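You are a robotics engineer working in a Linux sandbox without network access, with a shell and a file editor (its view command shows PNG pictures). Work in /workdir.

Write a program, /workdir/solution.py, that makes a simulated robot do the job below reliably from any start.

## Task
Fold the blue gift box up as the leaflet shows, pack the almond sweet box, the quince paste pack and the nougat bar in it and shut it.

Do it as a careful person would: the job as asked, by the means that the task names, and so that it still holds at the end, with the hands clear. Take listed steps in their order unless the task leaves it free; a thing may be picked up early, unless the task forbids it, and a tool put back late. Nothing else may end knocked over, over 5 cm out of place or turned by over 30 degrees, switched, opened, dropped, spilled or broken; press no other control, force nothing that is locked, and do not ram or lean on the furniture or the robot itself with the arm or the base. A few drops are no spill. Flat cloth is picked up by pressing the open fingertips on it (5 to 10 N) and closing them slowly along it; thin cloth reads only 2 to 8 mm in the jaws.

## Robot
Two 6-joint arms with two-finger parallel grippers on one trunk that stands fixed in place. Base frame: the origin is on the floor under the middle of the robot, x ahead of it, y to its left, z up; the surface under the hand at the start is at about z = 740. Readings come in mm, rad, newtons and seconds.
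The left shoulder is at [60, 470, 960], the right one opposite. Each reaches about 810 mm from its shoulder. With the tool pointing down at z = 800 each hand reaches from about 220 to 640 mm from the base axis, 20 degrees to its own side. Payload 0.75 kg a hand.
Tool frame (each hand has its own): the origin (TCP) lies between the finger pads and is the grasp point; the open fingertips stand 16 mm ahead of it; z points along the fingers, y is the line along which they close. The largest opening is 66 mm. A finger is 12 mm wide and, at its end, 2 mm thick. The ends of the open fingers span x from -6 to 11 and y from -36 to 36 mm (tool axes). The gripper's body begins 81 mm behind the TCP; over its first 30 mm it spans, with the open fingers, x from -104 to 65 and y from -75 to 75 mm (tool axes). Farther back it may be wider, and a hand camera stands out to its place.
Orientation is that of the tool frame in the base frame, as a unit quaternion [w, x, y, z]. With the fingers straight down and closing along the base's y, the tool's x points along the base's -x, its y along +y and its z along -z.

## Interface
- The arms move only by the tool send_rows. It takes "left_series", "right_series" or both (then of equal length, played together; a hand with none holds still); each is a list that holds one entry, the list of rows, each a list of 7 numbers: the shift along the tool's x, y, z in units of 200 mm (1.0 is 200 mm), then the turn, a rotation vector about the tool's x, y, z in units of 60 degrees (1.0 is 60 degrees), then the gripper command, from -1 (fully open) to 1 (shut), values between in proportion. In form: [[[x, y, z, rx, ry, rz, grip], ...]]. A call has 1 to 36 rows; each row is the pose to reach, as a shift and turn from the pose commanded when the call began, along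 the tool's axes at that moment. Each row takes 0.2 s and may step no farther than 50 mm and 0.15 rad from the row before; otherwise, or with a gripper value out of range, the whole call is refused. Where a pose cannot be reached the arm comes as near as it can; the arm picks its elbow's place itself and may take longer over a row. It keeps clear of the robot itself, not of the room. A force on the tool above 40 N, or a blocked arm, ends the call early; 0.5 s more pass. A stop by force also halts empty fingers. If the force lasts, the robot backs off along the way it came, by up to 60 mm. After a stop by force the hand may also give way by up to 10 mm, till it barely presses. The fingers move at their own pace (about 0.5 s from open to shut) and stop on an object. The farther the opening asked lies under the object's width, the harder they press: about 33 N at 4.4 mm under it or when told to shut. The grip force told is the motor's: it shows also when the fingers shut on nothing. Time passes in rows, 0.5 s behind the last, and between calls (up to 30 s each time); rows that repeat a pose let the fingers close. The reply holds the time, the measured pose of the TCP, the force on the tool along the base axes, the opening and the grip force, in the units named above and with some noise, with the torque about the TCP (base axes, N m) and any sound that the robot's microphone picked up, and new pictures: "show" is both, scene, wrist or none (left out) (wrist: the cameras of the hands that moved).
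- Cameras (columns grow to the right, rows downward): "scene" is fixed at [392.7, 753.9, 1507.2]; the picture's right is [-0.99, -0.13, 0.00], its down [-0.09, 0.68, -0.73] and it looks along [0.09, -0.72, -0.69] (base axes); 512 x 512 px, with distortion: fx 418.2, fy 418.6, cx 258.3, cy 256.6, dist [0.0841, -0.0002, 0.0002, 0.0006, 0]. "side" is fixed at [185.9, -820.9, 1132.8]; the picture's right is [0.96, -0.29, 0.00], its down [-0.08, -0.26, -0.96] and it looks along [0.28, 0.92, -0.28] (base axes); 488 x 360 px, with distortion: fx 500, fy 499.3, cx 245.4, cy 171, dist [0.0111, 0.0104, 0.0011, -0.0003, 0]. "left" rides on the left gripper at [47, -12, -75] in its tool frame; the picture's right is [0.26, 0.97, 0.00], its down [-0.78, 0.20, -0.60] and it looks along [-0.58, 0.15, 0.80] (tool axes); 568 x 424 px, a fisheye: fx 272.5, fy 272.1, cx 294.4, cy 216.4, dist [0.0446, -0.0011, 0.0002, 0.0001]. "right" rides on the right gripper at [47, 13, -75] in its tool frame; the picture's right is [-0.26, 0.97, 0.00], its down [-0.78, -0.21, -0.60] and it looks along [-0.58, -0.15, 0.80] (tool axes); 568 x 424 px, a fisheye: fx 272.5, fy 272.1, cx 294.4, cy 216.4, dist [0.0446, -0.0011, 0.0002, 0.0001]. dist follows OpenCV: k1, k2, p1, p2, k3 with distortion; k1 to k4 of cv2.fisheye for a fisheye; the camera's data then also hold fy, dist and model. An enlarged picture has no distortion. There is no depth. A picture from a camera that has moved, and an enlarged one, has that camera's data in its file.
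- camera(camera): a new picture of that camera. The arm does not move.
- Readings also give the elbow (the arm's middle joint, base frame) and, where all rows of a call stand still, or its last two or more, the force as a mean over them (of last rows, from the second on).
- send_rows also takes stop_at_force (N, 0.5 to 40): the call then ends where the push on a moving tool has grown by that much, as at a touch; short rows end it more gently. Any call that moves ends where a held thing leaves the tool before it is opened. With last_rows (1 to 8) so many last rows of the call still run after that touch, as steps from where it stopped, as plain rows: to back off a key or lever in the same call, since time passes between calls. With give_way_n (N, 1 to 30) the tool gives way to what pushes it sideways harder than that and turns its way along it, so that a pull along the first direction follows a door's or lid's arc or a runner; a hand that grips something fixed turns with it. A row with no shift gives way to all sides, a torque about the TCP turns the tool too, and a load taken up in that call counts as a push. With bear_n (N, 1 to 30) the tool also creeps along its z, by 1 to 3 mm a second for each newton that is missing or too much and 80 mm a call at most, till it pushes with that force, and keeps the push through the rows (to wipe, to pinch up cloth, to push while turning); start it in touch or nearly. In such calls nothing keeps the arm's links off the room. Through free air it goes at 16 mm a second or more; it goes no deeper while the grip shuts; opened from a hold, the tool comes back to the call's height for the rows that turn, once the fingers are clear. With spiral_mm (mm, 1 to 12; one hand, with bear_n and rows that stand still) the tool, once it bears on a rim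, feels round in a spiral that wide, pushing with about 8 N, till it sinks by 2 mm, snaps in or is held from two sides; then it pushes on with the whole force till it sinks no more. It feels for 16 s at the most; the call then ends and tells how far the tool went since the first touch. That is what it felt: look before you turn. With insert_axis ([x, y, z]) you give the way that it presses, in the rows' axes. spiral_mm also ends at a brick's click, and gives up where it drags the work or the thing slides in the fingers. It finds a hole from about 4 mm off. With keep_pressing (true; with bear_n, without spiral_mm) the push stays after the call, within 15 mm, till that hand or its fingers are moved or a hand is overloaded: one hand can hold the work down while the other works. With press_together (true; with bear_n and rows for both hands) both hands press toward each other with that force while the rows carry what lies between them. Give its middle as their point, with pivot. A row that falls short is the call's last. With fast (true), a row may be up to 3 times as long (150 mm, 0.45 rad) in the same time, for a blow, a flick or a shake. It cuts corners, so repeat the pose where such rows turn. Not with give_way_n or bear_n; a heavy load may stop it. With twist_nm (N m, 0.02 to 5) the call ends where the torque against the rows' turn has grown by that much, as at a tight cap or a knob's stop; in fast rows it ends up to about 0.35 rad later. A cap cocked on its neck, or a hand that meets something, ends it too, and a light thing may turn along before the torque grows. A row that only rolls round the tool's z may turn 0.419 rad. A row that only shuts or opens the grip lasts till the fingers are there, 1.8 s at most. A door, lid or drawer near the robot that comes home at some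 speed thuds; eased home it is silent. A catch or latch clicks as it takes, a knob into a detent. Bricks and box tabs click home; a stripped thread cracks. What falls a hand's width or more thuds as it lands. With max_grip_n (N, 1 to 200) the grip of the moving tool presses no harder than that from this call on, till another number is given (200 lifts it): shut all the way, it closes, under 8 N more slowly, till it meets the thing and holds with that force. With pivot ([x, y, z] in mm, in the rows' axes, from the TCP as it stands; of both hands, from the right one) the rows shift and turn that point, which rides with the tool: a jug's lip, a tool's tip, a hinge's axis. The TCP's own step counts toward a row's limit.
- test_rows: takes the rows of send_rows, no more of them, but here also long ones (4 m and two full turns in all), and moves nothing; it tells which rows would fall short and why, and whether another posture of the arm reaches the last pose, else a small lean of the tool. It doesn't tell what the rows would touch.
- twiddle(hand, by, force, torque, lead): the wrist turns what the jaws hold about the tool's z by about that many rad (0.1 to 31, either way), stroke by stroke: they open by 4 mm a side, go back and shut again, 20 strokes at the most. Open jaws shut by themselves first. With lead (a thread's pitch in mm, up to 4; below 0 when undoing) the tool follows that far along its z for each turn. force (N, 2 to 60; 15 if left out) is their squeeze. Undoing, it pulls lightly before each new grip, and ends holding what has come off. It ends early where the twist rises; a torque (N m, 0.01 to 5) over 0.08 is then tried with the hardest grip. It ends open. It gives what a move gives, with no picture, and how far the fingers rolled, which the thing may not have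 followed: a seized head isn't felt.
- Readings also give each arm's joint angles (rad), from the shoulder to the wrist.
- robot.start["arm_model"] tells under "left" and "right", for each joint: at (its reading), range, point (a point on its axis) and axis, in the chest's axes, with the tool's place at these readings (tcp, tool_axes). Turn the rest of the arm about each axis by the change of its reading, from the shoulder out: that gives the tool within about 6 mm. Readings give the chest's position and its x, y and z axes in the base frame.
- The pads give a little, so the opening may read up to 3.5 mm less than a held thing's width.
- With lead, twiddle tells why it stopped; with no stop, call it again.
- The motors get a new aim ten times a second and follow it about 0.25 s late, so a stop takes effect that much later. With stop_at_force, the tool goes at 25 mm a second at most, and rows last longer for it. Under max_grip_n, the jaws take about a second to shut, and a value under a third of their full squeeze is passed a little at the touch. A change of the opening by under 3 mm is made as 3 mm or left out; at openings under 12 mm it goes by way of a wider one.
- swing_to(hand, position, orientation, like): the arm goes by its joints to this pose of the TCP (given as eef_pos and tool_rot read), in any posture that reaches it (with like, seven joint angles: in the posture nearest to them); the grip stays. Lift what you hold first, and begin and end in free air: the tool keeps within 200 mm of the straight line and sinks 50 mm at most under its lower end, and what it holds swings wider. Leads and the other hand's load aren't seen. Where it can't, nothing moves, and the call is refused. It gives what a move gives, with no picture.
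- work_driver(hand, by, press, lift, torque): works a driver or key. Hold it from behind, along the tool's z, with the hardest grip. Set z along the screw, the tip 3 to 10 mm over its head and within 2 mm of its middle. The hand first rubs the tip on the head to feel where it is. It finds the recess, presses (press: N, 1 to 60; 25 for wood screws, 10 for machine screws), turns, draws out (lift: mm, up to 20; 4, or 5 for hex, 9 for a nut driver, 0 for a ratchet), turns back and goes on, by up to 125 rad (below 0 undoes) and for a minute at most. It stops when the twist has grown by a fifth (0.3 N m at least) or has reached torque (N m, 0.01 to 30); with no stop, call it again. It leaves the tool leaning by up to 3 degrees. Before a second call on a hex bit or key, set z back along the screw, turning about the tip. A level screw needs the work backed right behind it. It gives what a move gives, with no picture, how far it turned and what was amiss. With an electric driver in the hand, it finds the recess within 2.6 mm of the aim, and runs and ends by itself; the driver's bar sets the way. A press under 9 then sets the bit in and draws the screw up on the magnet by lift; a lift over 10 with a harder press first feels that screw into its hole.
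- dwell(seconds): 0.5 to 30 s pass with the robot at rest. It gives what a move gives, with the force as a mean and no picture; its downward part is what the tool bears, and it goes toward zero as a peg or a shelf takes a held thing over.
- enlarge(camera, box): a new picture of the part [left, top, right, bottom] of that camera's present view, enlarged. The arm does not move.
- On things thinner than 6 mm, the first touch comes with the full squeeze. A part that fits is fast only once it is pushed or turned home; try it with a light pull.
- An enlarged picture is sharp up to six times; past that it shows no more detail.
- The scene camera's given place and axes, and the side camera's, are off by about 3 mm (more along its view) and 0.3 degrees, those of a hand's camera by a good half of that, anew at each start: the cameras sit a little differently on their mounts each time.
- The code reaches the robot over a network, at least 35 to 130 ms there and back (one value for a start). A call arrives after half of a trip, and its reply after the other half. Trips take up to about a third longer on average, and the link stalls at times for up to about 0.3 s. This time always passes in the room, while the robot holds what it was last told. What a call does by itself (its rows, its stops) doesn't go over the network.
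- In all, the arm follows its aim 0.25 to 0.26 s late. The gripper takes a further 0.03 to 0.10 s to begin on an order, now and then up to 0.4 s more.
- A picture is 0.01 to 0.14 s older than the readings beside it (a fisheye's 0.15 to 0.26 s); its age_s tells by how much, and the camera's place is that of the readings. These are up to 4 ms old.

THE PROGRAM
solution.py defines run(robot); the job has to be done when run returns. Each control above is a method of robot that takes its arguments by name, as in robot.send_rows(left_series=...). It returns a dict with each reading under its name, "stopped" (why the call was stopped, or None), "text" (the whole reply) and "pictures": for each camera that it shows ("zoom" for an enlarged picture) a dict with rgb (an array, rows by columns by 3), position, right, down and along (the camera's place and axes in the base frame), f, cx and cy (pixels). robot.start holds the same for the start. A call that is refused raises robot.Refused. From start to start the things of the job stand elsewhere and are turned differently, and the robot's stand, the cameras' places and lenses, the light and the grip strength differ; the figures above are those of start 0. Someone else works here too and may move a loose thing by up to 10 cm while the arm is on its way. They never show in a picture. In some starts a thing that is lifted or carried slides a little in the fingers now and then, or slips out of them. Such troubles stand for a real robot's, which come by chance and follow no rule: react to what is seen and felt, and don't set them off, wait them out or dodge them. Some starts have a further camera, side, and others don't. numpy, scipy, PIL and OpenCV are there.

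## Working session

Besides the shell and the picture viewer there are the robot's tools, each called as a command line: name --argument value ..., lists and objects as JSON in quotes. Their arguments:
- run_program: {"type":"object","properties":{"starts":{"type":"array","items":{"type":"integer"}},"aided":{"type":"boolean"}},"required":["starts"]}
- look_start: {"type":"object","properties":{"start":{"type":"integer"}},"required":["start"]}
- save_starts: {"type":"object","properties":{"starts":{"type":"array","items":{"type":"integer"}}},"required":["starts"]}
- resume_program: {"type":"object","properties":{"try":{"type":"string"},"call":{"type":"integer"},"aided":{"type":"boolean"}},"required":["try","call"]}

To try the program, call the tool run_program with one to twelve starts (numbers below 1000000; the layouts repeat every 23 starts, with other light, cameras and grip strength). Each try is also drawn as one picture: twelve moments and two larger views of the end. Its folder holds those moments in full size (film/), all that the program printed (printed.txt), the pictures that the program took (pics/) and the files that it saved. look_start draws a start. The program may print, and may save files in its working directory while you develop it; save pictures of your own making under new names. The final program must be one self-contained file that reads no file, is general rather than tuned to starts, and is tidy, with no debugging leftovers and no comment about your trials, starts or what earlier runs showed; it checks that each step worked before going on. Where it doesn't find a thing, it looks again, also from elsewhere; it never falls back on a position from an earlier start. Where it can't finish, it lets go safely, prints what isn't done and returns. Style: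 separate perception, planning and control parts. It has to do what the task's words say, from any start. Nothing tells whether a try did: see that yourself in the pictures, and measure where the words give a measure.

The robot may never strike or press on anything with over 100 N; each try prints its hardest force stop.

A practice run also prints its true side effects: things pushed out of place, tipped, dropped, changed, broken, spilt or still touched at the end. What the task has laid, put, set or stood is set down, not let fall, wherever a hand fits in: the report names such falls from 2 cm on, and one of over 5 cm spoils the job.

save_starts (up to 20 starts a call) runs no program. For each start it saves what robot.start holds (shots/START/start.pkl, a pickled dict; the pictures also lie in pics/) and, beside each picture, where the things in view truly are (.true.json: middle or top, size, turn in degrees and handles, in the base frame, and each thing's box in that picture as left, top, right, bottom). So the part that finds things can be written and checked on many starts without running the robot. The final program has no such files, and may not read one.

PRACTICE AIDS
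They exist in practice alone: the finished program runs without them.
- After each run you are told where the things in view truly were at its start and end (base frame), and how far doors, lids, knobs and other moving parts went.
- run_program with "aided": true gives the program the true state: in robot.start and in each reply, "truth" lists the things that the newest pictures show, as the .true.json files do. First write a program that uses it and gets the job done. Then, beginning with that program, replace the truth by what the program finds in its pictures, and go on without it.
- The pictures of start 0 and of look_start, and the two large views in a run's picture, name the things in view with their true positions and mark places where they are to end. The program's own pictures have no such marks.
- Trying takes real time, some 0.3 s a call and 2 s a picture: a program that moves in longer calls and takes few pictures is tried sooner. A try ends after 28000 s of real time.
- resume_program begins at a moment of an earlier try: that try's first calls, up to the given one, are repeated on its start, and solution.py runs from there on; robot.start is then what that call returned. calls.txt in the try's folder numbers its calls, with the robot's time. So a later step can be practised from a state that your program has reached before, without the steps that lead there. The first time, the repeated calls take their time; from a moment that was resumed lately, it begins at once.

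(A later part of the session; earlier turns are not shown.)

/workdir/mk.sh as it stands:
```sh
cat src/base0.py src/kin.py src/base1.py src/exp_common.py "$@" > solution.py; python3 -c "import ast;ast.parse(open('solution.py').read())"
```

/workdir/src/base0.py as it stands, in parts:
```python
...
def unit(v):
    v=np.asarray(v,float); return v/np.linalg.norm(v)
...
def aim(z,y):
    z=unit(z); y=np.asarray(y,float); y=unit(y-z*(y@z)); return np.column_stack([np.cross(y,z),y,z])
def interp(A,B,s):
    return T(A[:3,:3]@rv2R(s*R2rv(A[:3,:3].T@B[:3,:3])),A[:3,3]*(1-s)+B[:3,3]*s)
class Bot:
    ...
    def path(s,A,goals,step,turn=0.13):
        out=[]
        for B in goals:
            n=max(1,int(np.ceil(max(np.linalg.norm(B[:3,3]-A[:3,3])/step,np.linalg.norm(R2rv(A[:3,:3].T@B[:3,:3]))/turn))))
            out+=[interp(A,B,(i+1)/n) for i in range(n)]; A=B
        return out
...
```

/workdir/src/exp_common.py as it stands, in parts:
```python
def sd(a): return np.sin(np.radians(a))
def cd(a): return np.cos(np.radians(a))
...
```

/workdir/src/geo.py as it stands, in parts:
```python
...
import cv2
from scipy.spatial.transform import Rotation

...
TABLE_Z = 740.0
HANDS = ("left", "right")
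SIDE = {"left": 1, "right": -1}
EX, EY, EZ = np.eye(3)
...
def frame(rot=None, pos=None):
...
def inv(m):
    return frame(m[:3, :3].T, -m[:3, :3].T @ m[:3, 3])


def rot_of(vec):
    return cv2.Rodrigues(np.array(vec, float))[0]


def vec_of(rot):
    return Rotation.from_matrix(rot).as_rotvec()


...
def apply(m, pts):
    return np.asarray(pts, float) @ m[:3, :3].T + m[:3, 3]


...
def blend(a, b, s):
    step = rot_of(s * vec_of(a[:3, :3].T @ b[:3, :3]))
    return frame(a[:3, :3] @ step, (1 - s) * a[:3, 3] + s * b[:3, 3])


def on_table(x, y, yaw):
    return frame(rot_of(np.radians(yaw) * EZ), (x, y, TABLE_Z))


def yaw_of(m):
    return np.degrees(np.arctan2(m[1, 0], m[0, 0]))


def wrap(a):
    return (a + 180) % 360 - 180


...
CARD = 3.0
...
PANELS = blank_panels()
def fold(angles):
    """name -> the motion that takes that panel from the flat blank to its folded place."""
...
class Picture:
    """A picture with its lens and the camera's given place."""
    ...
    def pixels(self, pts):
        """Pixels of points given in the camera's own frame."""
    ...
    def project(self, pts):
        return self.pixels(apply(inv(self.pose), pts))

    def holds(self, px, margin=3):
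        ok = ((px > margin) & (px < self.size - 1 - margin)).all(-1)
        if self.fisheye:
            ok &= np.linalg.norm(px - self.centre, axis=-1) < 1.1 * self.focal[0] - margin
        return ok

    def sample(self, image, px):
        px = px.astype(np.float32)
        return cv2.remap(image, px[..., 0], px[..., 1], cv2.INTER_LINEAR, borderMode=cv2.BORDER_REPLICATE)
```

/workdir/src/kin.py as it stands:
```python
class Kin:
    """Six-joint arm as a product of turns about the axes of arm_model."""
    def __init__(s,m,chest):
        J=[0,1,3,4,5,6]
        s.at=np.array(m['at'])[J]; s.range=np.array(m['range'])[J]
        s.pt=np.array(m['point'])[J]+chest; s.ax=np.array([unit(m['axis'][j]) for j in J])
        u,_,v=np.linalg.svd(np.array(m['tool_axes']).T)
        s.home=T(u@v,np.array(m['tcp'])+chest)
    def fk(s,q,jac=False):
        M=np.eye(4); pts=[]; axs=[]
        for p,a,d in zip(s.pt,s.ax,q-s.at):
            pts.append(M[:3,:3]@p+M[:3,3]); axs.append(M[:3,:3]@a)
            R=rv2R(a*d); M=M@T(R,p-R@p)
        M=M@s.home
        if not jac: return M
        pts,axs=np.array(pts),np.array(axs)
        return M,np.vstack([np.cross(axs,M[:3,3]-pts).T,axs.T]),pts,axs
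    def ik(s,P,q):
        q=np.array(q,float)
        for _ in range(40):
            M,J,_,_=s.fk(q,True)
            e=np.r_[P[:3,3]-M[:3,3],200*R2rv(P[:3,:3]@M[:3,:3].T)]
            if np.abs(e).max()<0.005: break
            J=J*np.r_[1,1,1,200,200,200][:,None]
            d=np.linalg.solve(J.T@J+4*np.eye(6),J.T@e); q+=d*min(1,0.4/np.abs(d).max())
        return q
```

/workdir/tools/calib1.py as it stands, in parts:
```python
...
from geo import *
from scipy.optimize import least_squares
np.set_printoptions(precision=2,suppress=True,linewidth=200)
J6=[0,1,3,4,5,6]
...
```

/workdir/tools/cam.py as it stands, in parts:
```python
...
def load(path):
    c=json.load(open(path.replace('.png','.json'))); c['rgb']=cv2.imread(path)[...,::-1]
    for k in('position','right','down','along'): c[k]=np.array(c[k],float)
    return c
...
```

View /workdir/view/a.png

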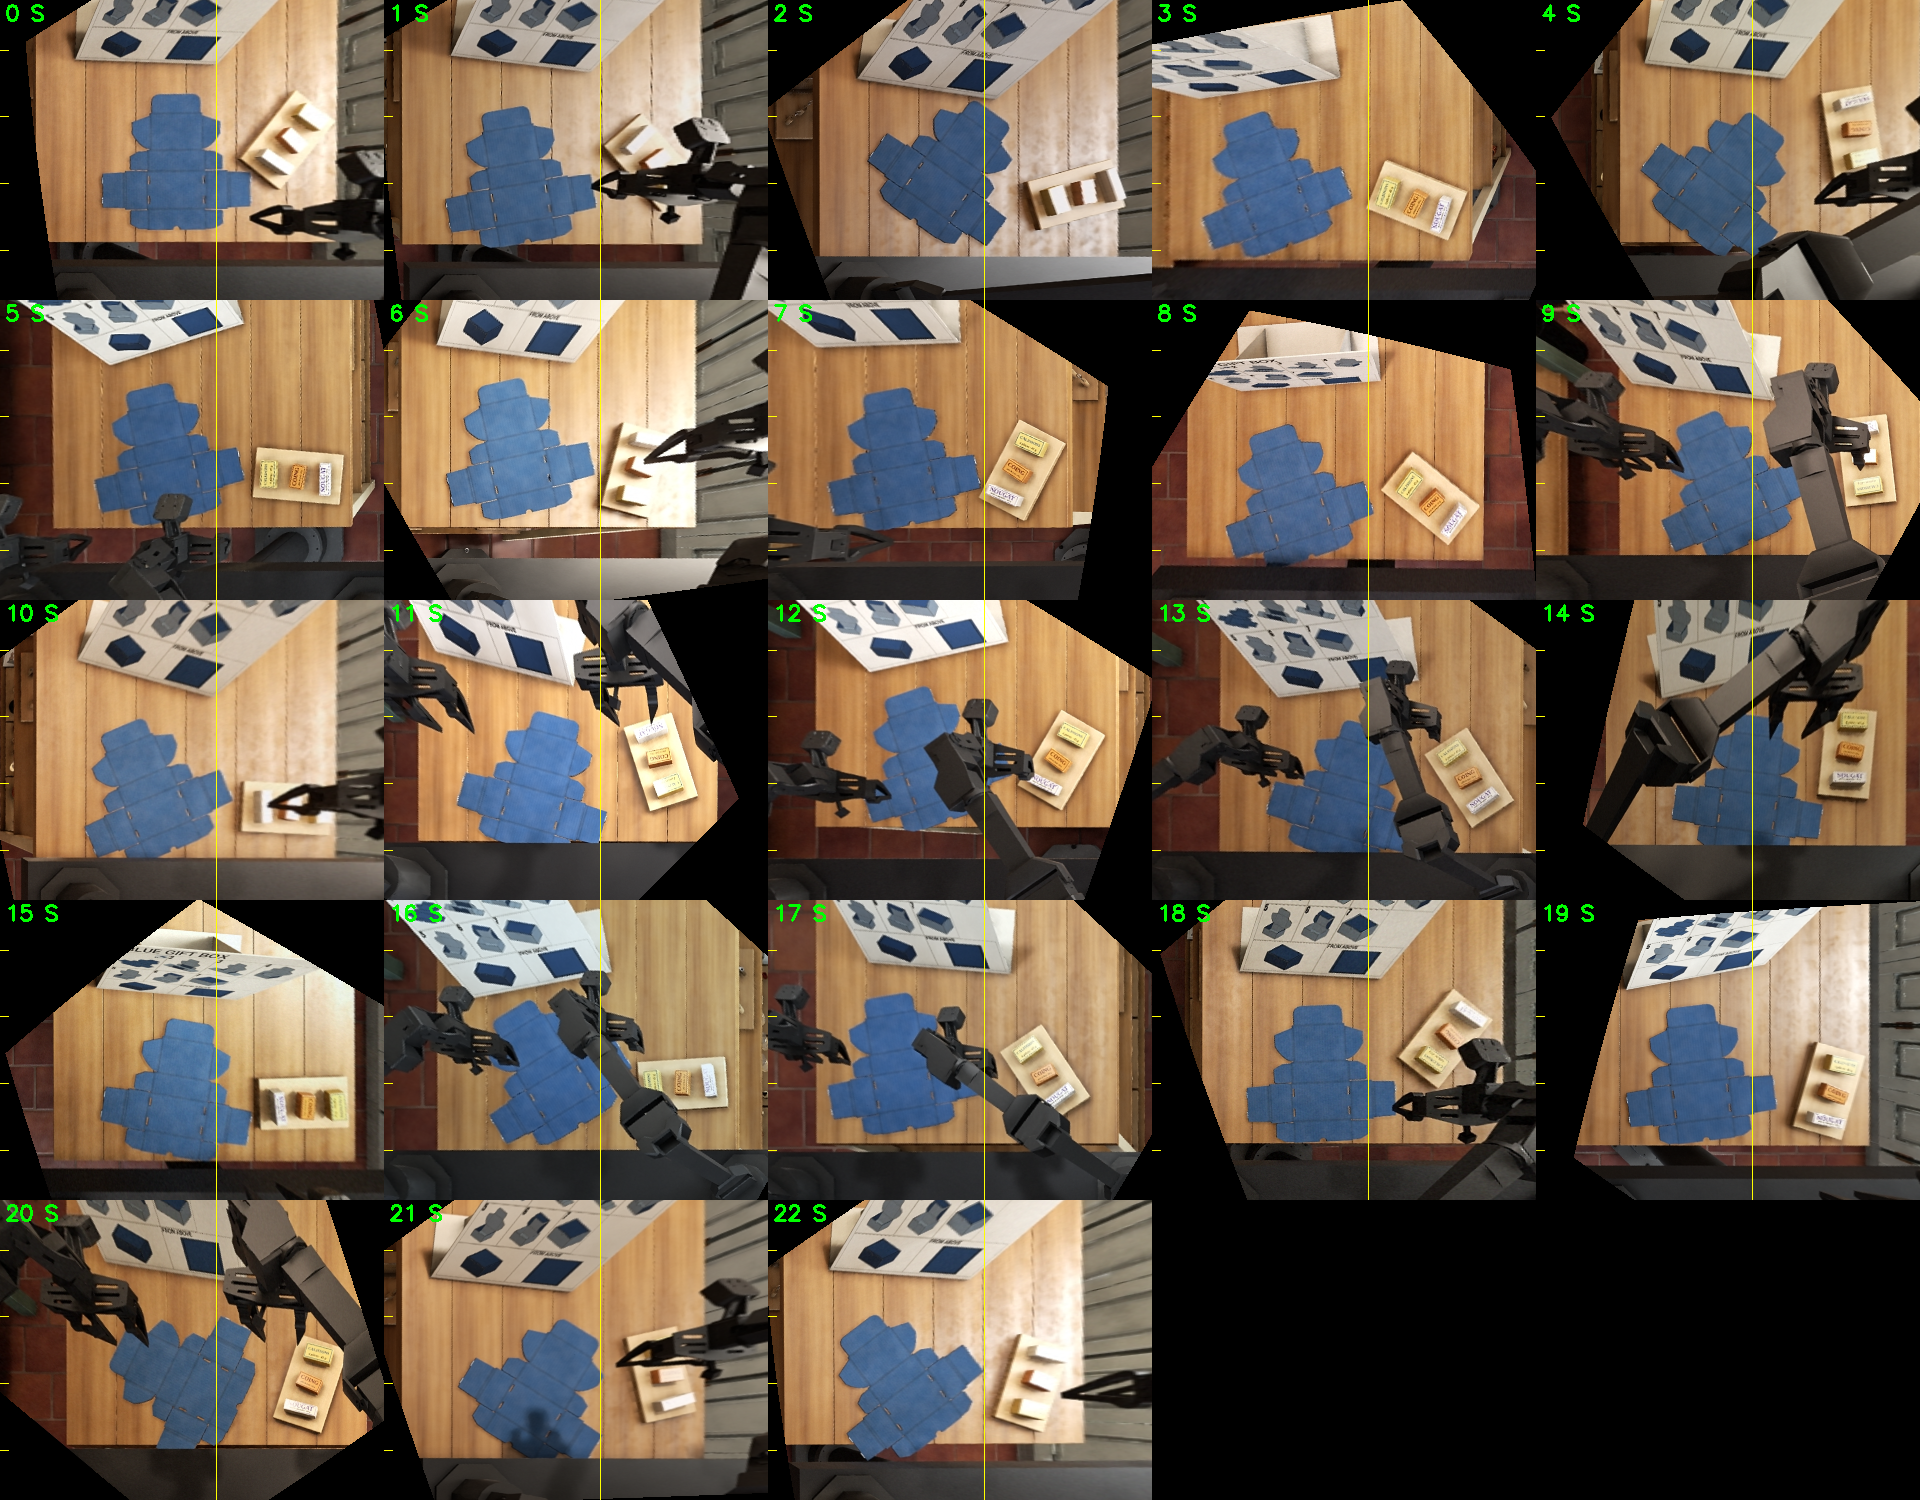

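```bash
cd /workdir; mkdir -p old; mv src/base0.py src/base1.py src/kin.py src/exp_common.py src/e?.py old/; mv mk.sh old/
cat > src/arm.py <<'EOF'


# ---------------------------------------------------------------- control
JOINTS = [0, 1, 3, 4, 5, 6]
FULL_GAP = 66.0
TIP = 16.0
# How far friction keeps each joint from its aim (rad) when it moves up or down.
LAG_UP = np.array([-4.2, -6.7, -9.6, -2.5, 0.0, -5.5]) * 1e-3
LAG_DOWN = np.array([5.3, 17.0, 7.6, 3.5, 4.0, 6.0]) * 1e-3


class Trouble(Exception):
    """A step that cannot be completed."""


class Chain:
    """The kinematics of one arm."""

    def __init__(self, model, chest):
        self.at = np.array(model["at"])[JOINTS]
        self.range = np.array(model["range"])[JOINTS]
        self.points = np.array(model["point"])[JOINTS] + chest
        self.axes = np.array([unit(model["axis"][j]) for j in JOINTS])
        u, _, v = np.linalg.svd(np.array(model["tool_axes"]).T)
        self.home = frame(u @ v, np.array(model["tcp"]) + chest)

    def links(self, q):
        """The tool's pose, and each joint's point and axis."""
        rot, pos, points, axes = np.eye(3), np.zeros(3), [], []
        for p, a, d in zip(self.points, self.axes, q - self.at):
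            points.append(rot @ p + pos)
            axes.append(rot @ a)
            rot = rot @ rot_of(a * d)
            pos = points[-1] - rot @ p
        return frame(rot, pos) @ self.home, np.array(points), np.array(axes)

    def pose(self, q):
        return self.links(q)[0]

    def solve(self, pose, q):
        """The joint angles near q that give the pose, or come nearest to it."""
        q = np.array(q, float)
        for _ in range(40):
            now, points, axes = self.links(q)
            error = np.r_[pose[:3, 3] - now[:3, 3], 200 * vec_of(pose[:3, :3] @ now[:3, :3].T)]
            if np.abs(error).max() < 0.01:
                break
            jac = np.vstack([np.cross(axes, now[:3, 3] - points).T, 200 * axes.T])
            step = np.linalg.solve(jac.T @ jac + 4 * np.eye(6), jac.T @ error)
            q += step * min(1, 0.4 / np.abs(step).max())
            q[2] = max(q[2], 0.15)
        return q

    def posture(self, pose):
        """The joint angles for a pose, with the elbow up and the wrist not flipped."""
        q = self.solve(pose, self.at)
        if q[4] < 0:
            q = self.solve(pose, q * [1, 1, 1, 1, -1, 1] + [0, 0, 0, np.pi, 0, np.pi])
        return np.radians(wrap(np.degrees(q)))

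    def reaches(self, pose, q):
        return (np.linalg.norm(self.pose(q)[:3, 3] - pose[:3, 3]) < 1
                and (q > self.range[:, 0] + 0.04).all() and (q < self.range[:, 1] - 0.04).all())


def spaced(start, goals, step, angle=0.11):
    """Poses from start through the goals, at most step (mm) and angle (rad) apart."""
    out = []
    for goal in goals:
        length = np.linalg.norm(goal[:3, 3] - start[:3, 3])
        rotation = np.linalg.norm(vec_of(start[:3, :3].T @ goal[:3, :3]))
        n = max(1, int(np.ceil(max(length / step, rotation / angle))))
        out += [blend(start, goal, (i + 1) / n) for i in range(n)]
        start = goal
    return out


class Arm:
    """Moves one hand in true coordinates, allowing for joint offsets and friction."""

    def __init__(self, robot, readings, name):
        self.robot, self.readings, self.name, self.side = robot, readings, name, SIDE[name]
        self.chain = Chain(robot.start["arm_model"][name], np.array(robot.start["chest position"]))
        self.offset = np.zeros(6)
        self.mount = np.eye(4)
        self.asked_gap = FULL_GAP
        self.forget_aim()

    def forget_aim(self):
        self.sent, self.goal, self.lag = self.read, self.pose, np.zeros(6)

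    @property
    def read(self):
        w, x, y, z = self.readings[self.name + "_tool_rot"]
        return frame(Rotation.from_quat([x, y, z, w]).as_matrix(), self.readings[self.name + "_eef_pos"])

    @property
    def q(self):
        return self.chain.solve(self.read, np.array(self.readings[self.name + "_joint angles"])[JOINTS])

    @property
    def pose(self):
        return self.chain.pose(self.q + self.offset)

    @property
    def gap(self):
        return self.readings[self.name + "_finger_gap"]

    @property
    def force(self):
        return np.array(self.readings[self.name + "_wrist_force"])

    def send(self, poses, gaps, **options):
        back = inv(self.sent)
        rows = []
        for pose, gap in zip(poses, gaps):
            d = back @ pose
            rows.append([*(d[:3, 3] / 200).tolist(), *(vec_of(d[:3, :3]) / (np.pi / 3)).tolist(),
                         float(1 - 2 * gap / FULL_GAP)])
        self.readings.update(self.robot.send_rows(**{self.name + "_series": [rows]}, **options))
        self.sent = poses[-1]
        return self.readings["stopped"]

    def lead(self, poses):
        """What to command so that the hand comes to the given poses."""
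        q, lag, out = self.q, self.lag, []
        for pose in poses:
            new = self.chain.solve(pose, q + self.offset) - self.offset
            points = self.chain.links(new)[1]
            down = LAG_DOWN.copy()
            down[1] += 7.5e-5 * (np.linalg.norm((points[4] - points[1])[:2]) - 430)
            lag = lag + np.clip(np.abs(new - q) / 0.004, 0, 1) * (np.where(new > q, LAG_UP, down) - lag)
            q = new
            out.append(self.chain.pose(q - lag))
        return out, lag

    def move(self, goals, step=35, gap=None, free=True, stay=0, **options):
        """Goes along straight lines through the goals. Returns why it was stopped, or None.

        gap is the opening of the jaws, or one for each goal; free says that the hand ends
        in free air, so that its readings tell what was last commanded.
        """
        goals = [goals] if isinstance(goals, np.ndarray) else list(goals)
        wanted = np.broadcast_to(self.asked_gap if gap is None else gap, len(goals))
        poses, gaps = [], []
        for goal, width in zip(goals, wanted):
            part = spaced(poses[-1] if poses else self.goal, [goal], step)
            poses += part
            gaps += [width] * len(part)
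        poses += poses[-1:] * stay
        gaps += gaps[-1:] * stay
        while poses:
            count = min(len(poses), 30)
            while True:
                led, lag = self.lead(poses[:count])
                parts = [spaced(a, [b], 48, 0.145) for a, b in zip([self.sent] + led, led)]
                if sum(map(len, parts)) <= 36:
                    break
                count -= 3
            self.asked_gap = gaps[count - 1]
            stopped = self.send(sum(parts, []), [g for g, part in zip(gaps, parts) for _ in part], **options)
            if stopped:
                self.forget_aim()
                return stopped
            self.goal, self.lag = poses[count - 1], lag
            if free:
                self.sent = blend(self.sent, self.chain.pose(self.q - lag), 0.7)
            poses, gaps = poses[count:], gaps[count:]
        return None

    def shift(self, by, **options):
        return self.move(frame(pos=by) @ self.goal, **options)

    def settle(self, within=1.5):
        for _ in range(2):
            if np.linalg.norm(self.pose[:3, 3] - self.goal[:3, 3]) > within:
                self.move(self.goal, stay=1)

    def travel(self, goal, then=(), **options):
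        """Goes to a pose in free air: the wrist on a straight line, its joints evenly."""
        first, last = self.q + self.offset, self.chain.posture(goal)
        if not self.chain.reaches(goal, last):
            raise Trouble(f"the {self.name} arm does not reach where it has to go")
        start, way = self.goal, []
        n = 2 + int(np.abs(last - first).max() / 0.25)
        for s in np.arange(1, n + 1) / n:
            pose = self.chain.pose((1 - s) * first + s * last)
            pose[:3, 3] = (1 - s) * start[:3, 3] + s * goal[:3, 3]
            q = self.chain.solve(pose, (1 - s) * first + s * last)
            way.append(self.chain.pose(q))
        return self.move(way + list(then), **options)

    def jaws(self, gap, rows=3, **options):
        self.asked_gap = gap
        return self.send([self.sent] * rows, [gap] * rows, **options)

    def press(self, force, rows=6, **options):
        """Bears straight down with that force, and keeps on doing so."""
        down = (self.pose[:3, :3].T @ -EZ).tolist()
        self.send([self.sent] * rows, [self.asked_gap] * rows, bear_n=force, insert_axis=down,
                  keep_pressing=True, **options)
        self.forget_aim()

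    def look(self):
        """A picture from the hand's camera, with the camera's true pose."""
        picture = Picture(self.robot.camera(camera=self.name)["pictures"][self.name])
        picture.hand, picture.q, picture.given = self.name, self.q, picture.pose
        picture.pose = self.camera_pose(picture.q, picture.given, self.offset, self.mount)
        return picture

    def camera_pose(self, q, given, offset, mount):
        return self.chain.pose(q + offset) @ inv(self.chain.pose(q)) @ given @ mount
EOF
python3 - <<'EOF'
import pickle
st=pickle.load(open('shots/3/start.pkl','rb'))
print({k:(v if k not in('pictures','arm_model','truth','text') else '') for k,v in st.items()})
for s in range(23):
    st=pickle.load(open(f'shots/{s}/start.pkl','rb')); print(s,st['chest position'],st['left_eef_pos'],st['right_eef_pos'],st['arm_model']['left']['point'][1], st['pictures']['left']['f'],st['pictures']['left']['rgb'].shape)
EOF
```

```text
{'stopped': None, 'text': '', 'time_s': 0.0, 'left_eef_pos': [349.2, 230.0, 1010.4], 'left_tool_rot': [-0.007, 0.001, 1.0, 0.007], 'left_wrist_force': [-0.1, -0.3, -0.6], 'left_moment': [-0.01, 0.0, 0.01], 'left_finger_gap': 66.0, 'left_grasp_force': 0.1, 'left_joint angles': [0.693, 0.079, 0.0, 1.639, 0.0, 1.443, 0.691], 'left_elbow': [124.0, 417.0, 1253.9], 'right_eef_pos': [278.7, -73.7, 1032.8], 'right_tool_rot': [-0.004, -0.003, 1.0, -0.009], 'right_wrist_force': [0.3, -0.7, 0.1], 'right_moment': [0.04, 0.0, 0.0], 'right_finger_gap': 66.0, 'right_grasp_force': 0.0, 'right_joint angles': [1.066, 0.342, 0.0, 1.197, -0.002, 1.623, 1.059], 'right_elbow': [135.9, -333.1, 1222.9], 'chest position': [0.0, 0.1, 960.1], 'chest axes': [[1.0, 0.0, 0.0], [0.0, 1.0, 0.0], [0.0, 0.0, 1.0]], 'pictures': '', 'arm_model': ''}
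0 [-0.2, 0.1, 959.9] [325.3, 137.8, 997.0] [357.1, -217.1, 1060.6] [60.0, 470.0, 0.0] 272.5 (424, 568, 3)
1 [-0.3, -0.1, 960.0] [390.0, 221.0, 983.2] [283.7, -52.1, 1053.0] [60.0, 470.0, 0.0] 272.5 (424, 568, 3)
2 [0.0, 0.1, 960.1] [278.3, 81.0, 1075.2] [370.7, -192.3, 1002.2] [60.0, 470.0, 0.0] 272.5 (424, 568, 3)
3 [0.0, 0.1, 960.1] [349.2, 230.0, 1010.4] [278.7, -73.7, 1032.8] [60.0, 470.0, 0.0] 272.5 (424, 568, 3)
4 [-0.2, 0.2, 959.9] [275.0, 91.6, 1051.1] [370.4, -191.5, 1017.2] [60.0, 470.0, 0.0] 272.5 (424, 568, 3)
5 [-0.0, 0.0, 960.0] [328.9, 130.6, 1046.6] [321.0, -147.7, 1016.8] [60.0, 470.0, 0.0] 272.5 (424, 568, 3)
6 [0.1, 0.0, 959.9] [370.0, 194.8, 1033.0] [331.8, -119.6, 1003.4] [60.0, 470.0, 0.0] 272.5 (424, 568, 3)
7 [-0.2, -0.1, 960.0] [425.7, 314.7, 988.3] [277.1, -81.0, 1036.0] [60.0, 470.0, 0.0] 272.5 (424, 568, 3)
8 [-0.1, 0.0, 960.1] [333.4, 117.4, 1039.1] [267.0, -110.0, 1066.7] [60.0, 470.0, 0.0] 272.5 (424, 568, 3)
9 [0.1, -0.0, 959.8] [350.9, 30.1, 983.9] [347.1, -365.0, 1010.5] [60.0, 470.0, 0.0] 272.5 (424, 568, 3)
10 [0.0, 0.1, 960.0] [319.7, 150.7, 1008.9] [331.4, -123.0, 1048.5] [60.0, 470.0, 0.0] 272.5 (424, 568, 3)
11 [0.1, 0.1, 960.1] [361.7, 208.8, 992.8] [378.9, -174.8, 996.8] [60.0, 470.0, 0.0] 272.5 (424, 568, 3)
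12 [-0.0, 0.1, 960.0] [334.1, 113.5, 981.6] [374.9, -264.2, 1046.4] [60.0, 470.0, 0.0] 272.5 (424, 568, 3)
13 [-0.1, -0.1, 960.1] [348.1, 53.6, 980.3] [428.0, -311.1, 1031.2] [60.0, 470.0, 0.0] 272.5 (424, 568, 3)
14 [-0.0, 0.1, 960.1] [352.0, 20.6, 991.2] [416.9, -426.7, 1035.4] [60.0, 470.0, 0.0] 272.5 (424, 568, 3)
15 [-0.0, 0.0, 960.0] [346.3, 65.7, 998.3] [361.6, -208.7, 1034.7] [60.0, 470.0, 0.0] 272.5 (424, 568, 3)
16 [-0.1, 0.1, 960.1] [345.7, 71.6, 1031.9] [373.3, -241.4, 1038.0] [60.0, 470.0, 0.0] 272.5 (424, 568, 3)
17 [-0.0, -0.1, 960.1] [359.2, 213.8, 1047.3] [334.8, -108.6, 992.4] [60.0, 470.0, 0.0] 272.5 (424, 568, 3)
18 [-0.1, 0.1, 960.0] [336.9, 105.9, 1000.2] [395.4, -222.4, 1005.5] [60.0, 470.0, 0.0] 272.5 (424, 568, 3)
19 [-0.1, -0.1, 959.8] [273.5, 96.0, 1056.8] [322.0, -146.5, 1056.6] [60.0, 470.0, 0.0] 272.5 (424, 568, 3)
20 [-0.1, 0.1, 960.0] [346.4, 69.9, 1017.5] [342.3, -239.3, 1026.5] [60.0, 470.0, 0.0] 272.5 (424, 568, 3)
21 [-0.0, 0.2, 960.1] [395.5, 221.1, 972.0] [325.3, -136.3, 992.1] [60.0, 470.0, 0.0] 272.5 (424, 568, 3)
22 [0.0, -0.1, 960.1] [359.8, 212.9, 1036.7] [273.0, -94.2, 1068.5] [60.0, 470.0, 0.0] 272.5 (424, 568, 3)
```

```bash
cd /workdir; cat > src/see.py <<'EOF'


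# ---------------------------------------------------------------- perception: the flat blank
def blueness(rgb):
    return rgb[..., 2].astype(np.float32) - rgb[..., 0]


def finger_corners(gap, side):
    """Corners of one finger in the tool frame."""
    return np.array([(sx * x, side * (gap / 2 + y), z) for sx in (1, -1)
                     for x, thick, z in ((6, 2, 16), (23, 24, -35), (27, 25, -48), (27, 25, -72))
                     for y in (0, thick)], float)


def fill_hull(mask, picture, corners, value=1):
    """Paints the outline of a convex body."""
    steps = np.linspace(0, 1, 6)[:, None, None, None]
    pts = (corners[:, None] * steps + corners[None] * (1 - steps)).reshape(-1, 3)
    px = np.clip(picture.project(pts), -2000, 2000)
    cv2.fillConvexPoly(mask, cv2.convexHull(px.round().astype(np.int32)), value)


def finger_mask(picture):
    """1 where the camera's own fingers may be."""
    mask = np.zeros(picture.rgb.shape[:2], np.uint8)
    for side in (1, -1):
        fill_hull(mask, picture, apply(picture.tool, finger_corners(picture.gap, side)))
    return cv2.dilate(mask, np.ones((21, 21), np.uint8)).astype(np.float32)


def draw_blank(pose, scale, size):
    """The blank from above, in a square picture that has x along its columns."""
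    image = np.zeros((size, size), np.uint8)
    for _, _, _, outline in PANELS.values():
        pts = (outline @ pose[:2, :2].T + pose[:2, 3]) / scale + size // 2
        cv2.fillPoly(image, [(16 * pts).round().astype(np.int32)], 1, shift=4)
    return image


def edge_points(outline, step):
    """Points along a polygon, with its outward normals there."""
    after = np.roll(outline, -1, axis=0)
    sign = np.sign(np.sum(outline[:, 0] * after[:, 1] - outline[:, 1] * after[:, 0]))
    for a, b in zip(outline, after):
        length = np.linalg.norm(b - a)
        n = max(1, int(length / step))
        for s in (np.arange(n) + 0.5) / n if length > 5 else ():
            yield a + s * (b - a), sign * np.array([b[1] - a[1], a[0] - b[0]]) / length


def blank_edges():
    """Points on the cut edges of the flat blank's upper face, and the normals there."""
    image = draw_blank(np.eye(4), 0.5, 1200)
    points, normals = [], []
    for _, _, _, outline in PANELS.values():
        for p, n in edge_points(outline, 4):
            x, y = (2 * (p + np.outer((1, 2, 3.5), n)) + 600).round().astype(int).T
            on_tab = abs(p[1]) > 219 and 16 < abs(p[0]) < 43
            if not on_tab and not image[y, x].any():
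                points.append([*p, CARD])
                normals.append([*n, 0])
    for su in (1, -1):
        for sv in (1, -1):
            for u in np.linspace(20, 39.4, 6):
                points += [[su * u, sv * 79.7, CARD], [su * u, sv * 84.3, CARD]]
                normals += [[0, sv, 0], [0, -sv, 0]]
    return np.array(points), np.array(normals, float)


BLANK_POINTS, BLANK_NORMALS = blank_edges()


def spot_blank(picture):
    """Roughly where the flat blank lies, and how much of it shows there (0 to 1)."""
    scale, half, corner = 5.0, 62, np.array([-150.0, -550.0])
    x, y = np.meshgrid(corner[0] + scale * np.arange(230), corner[1] + scale * np.arange(290))
    px = picture.project(np.stack([x, y, np.full_like(x, TABLE_Z)], -1))
    seen = picture.holds(px) & (picture.sample(finger_mask(picture), px) < 0.5)
    blue = picture.sample(blueness(picture.rgb), px)
    evidence = (np.clip((blue - 10) / 25, -1, 1) * seen).astype(np.float32)
    best = (-1, None)
    for yaw in range(-180, 180, 3):
        shape = draw_blank(on_table(0, 0, yaw), scale, 2 * half + 1)
        template = 2.0 * shape - cv2.dilate(shape, np.ones((9, 9), np.uint8))
        _, score, _, at = cv2.minMaxLoc(cv2.matchTemplate(evidence, template.astype(np.float32), cv2.TM_CCORR))
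        if score / np.abs(template).sum() > best[0]:
            best = (score / np.abs(template).sum(), on_table(*(corner + scale * (np.array(at) + half)), yaw))
    return best[1], best[0]


def twist(x):
    """A small motion: three shifts (mm) and three turns (hundredths of a radian)."""
    return frame(rot_of(x[3:] / 100), x[:3])


def blue_borders(picture, blue, hidden, px, normals, reach):
    """How far along each normal the nearest end of blue lies, and whether there is one."""
    t = np.arange(-reach - 3, reach + 3.01, 0.5)
    lines = px[:, None] + t[:, None] * normals[:, None]
    value = np.clip(picture.sample(blue, lines), 0, None)
    hid = picture.sample(hidden, lines) > 0.01
    over = value[:, 6:] - value[:, :-6] / 2
    ends = (value[:, :-12] > 25) & (over[:, :-6] >= 0) & (over[:, 1:-5] < 0) & ~hid[:, 12:] & ~hid[:, :-12]
    i, k = np.arange(len(px)), np.argmin(np.where(ends, np.abs(t[6:-6]), np.inf), axis=1)
    part = over[i, k] / np.maximum(over[i, k] - over[i, k + 1], 1e-6)
    return t[6:-6][k] + 0.5 * np.clip(part, 0, 1), ends[i, k] & picture.holds(px, 6)


def fit_blank(picture, guess):
    """The blank's pose as the camera sees it, that pose's weight, and the share of edges that fit."""
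    blue, hidden, seen = blueness(picture.rgb), finger_mask(picture), inv(picture.pose) @ guess
    for reach in (30, 24, 18, 12, 8, 5, 3, 3, 2):
        px = picture.pixels(apply(seen, BLANK_POINTS))
        along = picture.pixels(apply(seen, BLANK_POINTS + 0.5 * np.cross(EZ, BLANK_NORMALS))) - px
        normals = along[:, ::-1] * [-1, 1] / np.linalg.norm(along, axis=1)[:, None]
        away, found = blue_borders(picture, blue, hidden, px, normals, reach)
        if found.sum() < 40:
            return seen, np.zeros((6, 6)), 0.0
        points, target, n = BLANK_POINTS[found], (px + away[:, None] * normals)[found], normals[found]

        def misfit(x):
            return ((picture.pixels(apply(twist(x) @ seen, points)) - target) * n).sum(1)

        for _ in range(4):
            r = misfit(np.zeros(6))
            jac = np.stack([(misfit(0.01 * e) - r) / 0.01 for e in np.eye(6)], 1)
            w = (1 + (r / max(0.5, reach / 4)) ** 2) ** -2
            weight = jac.T @ (jac * w[:, None])
            seen = twist(-np.linalg.solve(weight + 0.05 * reach * np.eye(6), jac.T @ (w * r))) @ seen
    showing = picture.holds(px, 6) & (picture.sample(hidden, px[None])[0] < 0.01)
    return seen, weight, (np.abs(r) < 1).sum() / max(showing.sum(), 120)


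def calibrate(arms, views):
    """Fits the arms' joint offsets and camera mounts to views of the blank.

    A view is (picture, the blank as seen, weight, the number of the blank's place).
    Returns the blank's last place and the worst disagreement among the views (mm).
    """
    hands = list(arms)
    spread = np.r_[np.radians([1, 1, 1, 3, 3, 3]), 1.7, 1.7, 1.7, 0.3, 0.3, 0.3]
    places = {view[3]: view[0].pose @ view[1] for view in views}
    order = sorted(places)
    roots = [np.linalg.cholesky(np.linalg.inv(4 * np.linalg.inv(view[2]) + 0.02 * np.eye(6))).T for view in views]

    def errors(x):
        own = dict(zip(hands, x[:24].reshape(2, 12) * spread))
        for picture, seen, _, place in views:
            p = own[picture.hand]
            camera = arms[picture.hand].camera_pose(picture.q, picture.given, p[:6], twist(p[6:]))
            e = inv(camera) @ on_table(*x[24:].reshape(-1, 3)[order.index(place)]) @ inv(seen)
            yield np.r_[e[:3, 3], 100 * vec_of(e[:3, :3])]

    start = np.concatenate([np.zeros(24)] + [[*places[k][:2, 3], yaw_of(places[k])] for k in order])
    x = least_squares(lambda x: np.concatenate([x[:24]] + [root @ e for root, e in zip(roots, errors(x))]),
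                      start, loss="soft_l1", f_scale=2.0, max_nfev=12).x
    for hand, p in zip(hands, x[:24].reshape(2, 12) * spread):
        arms[hand].recalibrate(p[:6], twist(p[6:]))
    return on_table(*x[-3:]), max(np.linalg.norm(e[:3]) for e in errors(x))
EOF
python3 - <<'EOF'
import re
p='/workdir/src/arm.py'; s=open(p).read()
s=s.replace('''        picture.hand, picture.q, picture.given = self.name, self.q, picture.pose
''','''        picture.hand, picture.q, picture.given = self.name, self.q, picture.pose
        picture.tool, picture.gap = self.pose, self.gap
''')
s=s.replace('''    @property
    def read(self):''','''    def recalibrate(self, offset, mount):
        self.goal = self.chain.pose(self.chain.solve(self.goal, self.q + self.offset) - self.offset + offset)
        self.offset, self.mount = offset, mount

    @property
    def read(self):''')
open(p,'w').write(s)
p='/workdir/src/geo.py'; s=open(p).read()
s=s.replace("from scipy.spatial.transform import Rotation","from scipy.optimize import least_squares\nfrom scipy.spatial.transform import Rotation")
open(p,'w').write(s)
EOF
cat > tools/lib.py <<'EOF'
"""exec the parts into one namespace + clearance model (dev only)"""
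import os,pickle
for _f in ('geo','see','arm','plan'):
    if os.path.exists(f'/workdir/src/{_f}.py'): exec(compile(open(f'/workdir/src/{_f}.py').read(),_f,'exec'))
np.set_printoptions(precision=1,suppress=True,linewidth=200)
ST=pickle.load(open('/workdir/shots/0/start.pkl','rb'))
CH={h:Chain(ST['arm_model'][h],np.array([0,0,960.])) for h in HANDS}
def _box(x,y,z,d=6):
    g=[np.linspace(a,b,max(2,int((b-a)/d)+1)) for a,b in(x,y,z)]; P=np.stack(np.meshgrid(*g),-1).reshape(-1,3)
    return P[((P==P.min(0))|(P==P.max(0))).any(1)]
def _finger():
    P=[]
    for z in np.arange(16,-73,-3.):
        w=np.interp(z,[-72,-48,16],[27,27,5.5]); t=np.interp(z,[-72,-35,16],[25,24,1.8])
        for x in np.linspace(-w,w,max(3,int(w/2))): P+=[(x,0,z),(x,t,z)]
        for y in np.linspace(0,t,max(2,int(t/4))): P+=[(w,y,z),(-w,y,z)]
    return np.array(P)
_F=_finger(); _a=np.linspace(0,6.28,20)
_W=np.array([(36*np.cos(a),36*np.sin(a),z) for a in _a for z in np.arange(-96,-240,-10)])
def parts(gap,hand):
    s=SIDE[hand]; cy=(-25,0) if s>0 else (0,25)
    return {'f+':_F+[0,gap/2,0],'f-':_F*[1,-1,1]-[0,gap/2,0],'rail':_box((-22,22),(-76,76),(-96,-72)),'cam':_box((35,58),cy,(-95,-72)),'hous':_box((-125,-70),(-22,22),(-135,-90)),'wrist':_W}
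def poly_d(o,P):
    a=o; b=np.roll(o,-1,0); d=b-a; t=np.clip(((P[:,None]-a)*d).sum(-1)/np.maximum((d*d).sum(-1),1e-9),0,1)
    dist=np.linalg.norm(P[:,None]-a-t[...,None]*d,axis=-1).min(1)
    c=((a[:,1]>P[:,None,1])!=(b[:,1]>P[:,None,1]))&(P[:,None,0]<a[:,0]+(P[:,None,1]-a[:,1])*d[:,0]/np.where(d[:,1]==0,1e-9,d[:,1]))
    return np.where(c.sum(1)%2==1,0,dist)
def short(n): return ''.join(w[0] for w in n.split()).upper() if ' ' in n else n
def clear(hand,P,gap,angles,B,other=None,lim=12):
    """P in box frame. other=(hand,P,gap)"""
    out=[]; F=fold(angles); W=B@P; q=CH[hand].posture(W); ok=CH[hand].reaches(W,q); pts=CH[hand].links(q)[1]
    G={k:apply(P,v) for k,v in parts(gap,hand).items()}
    G['fore']=apply(inv(B),np.array([pts[2]*s+pts[4]*(1-s) for s in np.linspace(0,1,15)]))
    for k,X in G.items():
        r=32 if k=='fore' else 0
        if X[:,2].min()-r<lim: out.append('%s/table %.0f'%(k,X[:,2].min()-r))
        Xw=apply(B,X); d=np.linalg.norm(np.stack([np.maximum(Xw[:,0]-PLAT[0],0),np.maximum(Xw[:,2]-PLAT[1],0)]),axis=0).min()-r
        if d<25: out.append('%s/plat %.0f'%(k,d))
        for n,(_,_,_,o) in PANELS.items():
            L=apply(inv(F[n]),X); near=(np.abs(L[:,2]-1.5)<lim+2+r)&(L[:,:2]>o.min(0)-lim-r).all(1)&(L[:,:2]<o.max(0)+lim+r).all(1)
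            if near.any():
                L=L[near]; d=np.hypot(poly_d(o,L[:,:2]),L[:,2]-1.5).min()-1.5-r
                if d<lim and (np.abs(F[n]-np.eye(4)).max()>1e-6): out.append('%s/%s %.0f'%(k,short(n),d))
    if other:
        from scipy.spatial import cKDTree
        for k2,v in parts(other[2],other[0]).items():
            t=cKDTree(apply(other[1],v))
            for k,X in G.items():
                d=t.query(X)[0].min()-(32 if k=='fore' else 0)
                if d<30: out.append('%s/O%s %.0f'%(k,k2,d))
    return ('' if ok else 'UNREACH ')+'q%s r%.0f '%(np.degrees(q).round().astype(int),np.linalg.norm(pts[4]-pts[1]))+' '.join(out)
PLAT=(150,890)
EOF
python3 - <<'EOF'
import sys,time; sys.path.insert(0,'/workdir/tools')
from lib import *
am,tr,log=pickle.load(open('/workdir/runs/015_start0/log.pkl','rb'))
for l in log[::6]:
    p=Picture(l['pic']); p.tool=l['meas']; p.gap=66
    t=time.time(); B,sc=spot_blank(p); t1=time.time(); seen,w,sh=fit_blank(p,B); print(B[:2,3],yaw_of(B),round(sc,2),round(sh,2),(p.pose@seen)[:3,3],np.abs(seen-l.get('M',seen)).max(),t1-t,time.time()-t1)
m=finger_mask(p); im=p.rgb[...,::-1].copy(); im[...,1]=np.maximum(im[...,1],(m*100).astype(np.uint8)); cv2.imwrite('/workdir/view/a.png',im)
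EOF
```

```text
[370. 130.] 3.0000000000000004 0.63 0.87 [373.9 130.4 733.5] 0.0 0.12289714813232422 0.0263974666595459
[385. 120.] 3.0000000000000004 0.41 0.86 [381.  122.8 739.5] 0.0 0.11094903945922852 0.024502038955688477
[385. 120.] 3.0000000000000004 0.34 0.82 [382.6 123.2 737.8] 0.0 0.10844159126281738 0.024031400680541992
[385. 130.] 3.0000000000000004 0.51 0.83 [378.1 131.7 729.2] 0.0 0.10829615592956543 0.02507162094116211
[385. 125.] 6.000000000000001 0.37 0.93 [377.1 131.7 736.3] 0.0 0.1105508804321289 0.025569438934326172
[380. 130.] 3.0000000000000004 0.34 0.82 [369.6 131.1 732.9] 0.0 0.1093130111694336 0.02445197105407715
```

View /workdir/view/a.png

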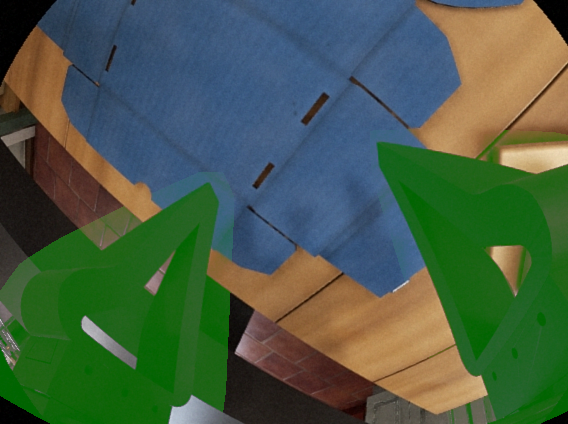

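```bash
cd /workdir; cat > src/plan.py <<'EOF'


# ---------------------------------------------------------------- planning
# Hand poses are worked out in the box frame for the left hand, and mirrored for the right.
MIRROR = np.diag([1.0, -1.0, 1.0, 1.0])


def for_hand(hand, pose):
    return pose if hand == "left" else MIRROR @ pose @ MIRROR


def tool_at(tip, z, y, across=0.0):
    """The pose with the fingers' ends at tip, or the point that far along the tool's y from them."""
    axes = aim(z, y)
    return frame(axes, np.asarray(tip, float) - axes @ [0, across, TIP])


def leaning(out, back=0.0):
    """The way the fingers point when the hand leans outwards, and towards the lid."""
    return unit([-np.tan(np.radians(back)), -np.tan(np.radians(out)), -1])
EOF
cat > /tmp/d1.py <<'EOF'
import sys; sys.path.insert(0,'/workdir/tools')
from lib import *
B=on_table(350,200,0)
for wall,su in(('back',1),('front',-1)):
  for hs in (1,-1):
    psi=15; print(wall,'housing','top' if hs>0 else 'hinge')
    hold=('left',tool_at([-su*28,30,3],leaning(35),[1,0,0]),30)
    for th,ep in((0,45),(30,35),(60,20),(90,0),(120,-22),(143,-40)):
        A={wall:th,f'left {wall} ear':ep}
        P=fold(A)[f'left {wall} ear']@tool_at([su*90,105,1.5],[-su*sd(psi),-cd(psi),0],[0,0,hs*su])
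        A={wall:th,f'right {wall} ear':ep}
        print(th,ep,clear('right',for_hand('right',P),3,A,B,hold))
    print('hold',clear('left',hold[1],30,A,B))
EOF
python3 /tmp/d1.py
```

```text
back housing top
0 45 UNREACH q[ 42  16   9  75  13 158] r606 f+/RBE 0 f-/RBE -0
30 35 q[ 48  58  66  72  31 148] r539 f+/RBE -0 f-/RBE 0
60 20 q[ 49  57  79 122  34  70] r502 f+/RBE -0 f-/RBE 0 hous/table -34
90 0 q[ 46  62  75 116  49  39] r514 f+/RBE 0 f-/RBE -0 hous/table -58
120 -22 q[45 62 66 89 50 29] r539 f+/RBE -0 f-/RBE 0 hous/table -32
143 -40 q[48 59 61 61 45 32] r550 f+/RBE 0 f-/RBE -0
hold q[  24   26  134   84   32 -145] r289 f+/table -0 f+/back -1 f+/lid -1 f+/LBE -0 f+/LW -1 f-/table -0 f-/lid -1 f-/LW -0 rail/lid -1 rail/tuck 2 rail/LW -1 cam/LW -1 wrist/lid 10 wrist/LW -1
back housing hinge
0 45 UNREACH q[41 87  9 14 70 48] r606 f+/RBE -0 f-/RBE 0
30 35 q[ 48  58  66  72  31 -32] r539 f+/RBE 0 f-/RBE -0
60 20 q[  49   57   79  122   34 -110] r502 f+/RBE 0 f-/RBE -0
90 0 q[  46   62   75  116   48 -141] r514 f+/RBE -0 f-/RBE 0 cam/table 2
120 -22 q[  45   62   66   89   50 -151] r539 f+/RBE 0 f-/RBE -0
143 -40 q[  48   59   61   61   45 -148] r550 f+/RBE -0 f-/RBE 0
hold q[  24   26  134   84   32 -145] r289 f+/table -0 f+/back -1 f+/lid -1 f+/LBE -0 f+/LW -1 f-/table -0 f-/lid -1 f-/LW -0 rail/lid -1 rail/tuck 2 rail/LW -1 cam/LW -1 wrist/lid 10 wrist/LW -1
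front housing top
0 45 q[  71   45   95 -168    7 -115] r451 f+/RFE -0 f-/RFE 0 wrist/plat 20 fore/plat 24
30 35 q[ 61  46  93 103  26  -9] r459 f+/RFE 0 f-/RFE -0
60 20 q[ 55  52  92 115  45   5] r462 f+/RFE 0 f-/RFE -0 hous/table -34
90 0 q[ 57  53  97 137  51  20] r445 f+/RFE -0 f-/RFE 0 hous/table -58
120 -22 q[ 61  48  99 153  36  46] r437 f+/RFE 0 f-/RFE -0 hous/table -32
143 -40 q[ 62  45  91 111  12 112] r466 f+/RFE -0 f-/RFE 0 hous/plat 18
hold q[  20   31  123   70   35 -133] r341 f+/table -0 f-/table -0 f-/front -1 f-/LFE -0
front housing hinge
0 45 q[  71   45   95 -167    7   64] r451 f+/RFE 0 f-/RFE -0 hous/plat 0 wrist/plat 19 fore/plat 24
30 35 q[ 61  46  93 103  26 171] r459 f+/RFE -0 f-/RFE 0 hous/plat 3
60 20 UNREACH q[  55   52   92  115   45 -175] r462 f+/RFE -0 f-/RFE 0 cam/table 10
90 0 q[  57   53   97  137   51 -159] r445 f+/RFE 0 f-/RFE -0 cam/table 2
120 -22 q[  61   48   99  153   36 -134] r437 f+/RFE -0 f-/RFE 0
143 -40 q[ 62  45  91 110  12 -67] r466 f+/RFE 0 f-/RFE -0
hold q[  20   31  123   70   35 -133] r341 f+/table -0 f-/table -0 f-/front -1 f-/LFE -0
```

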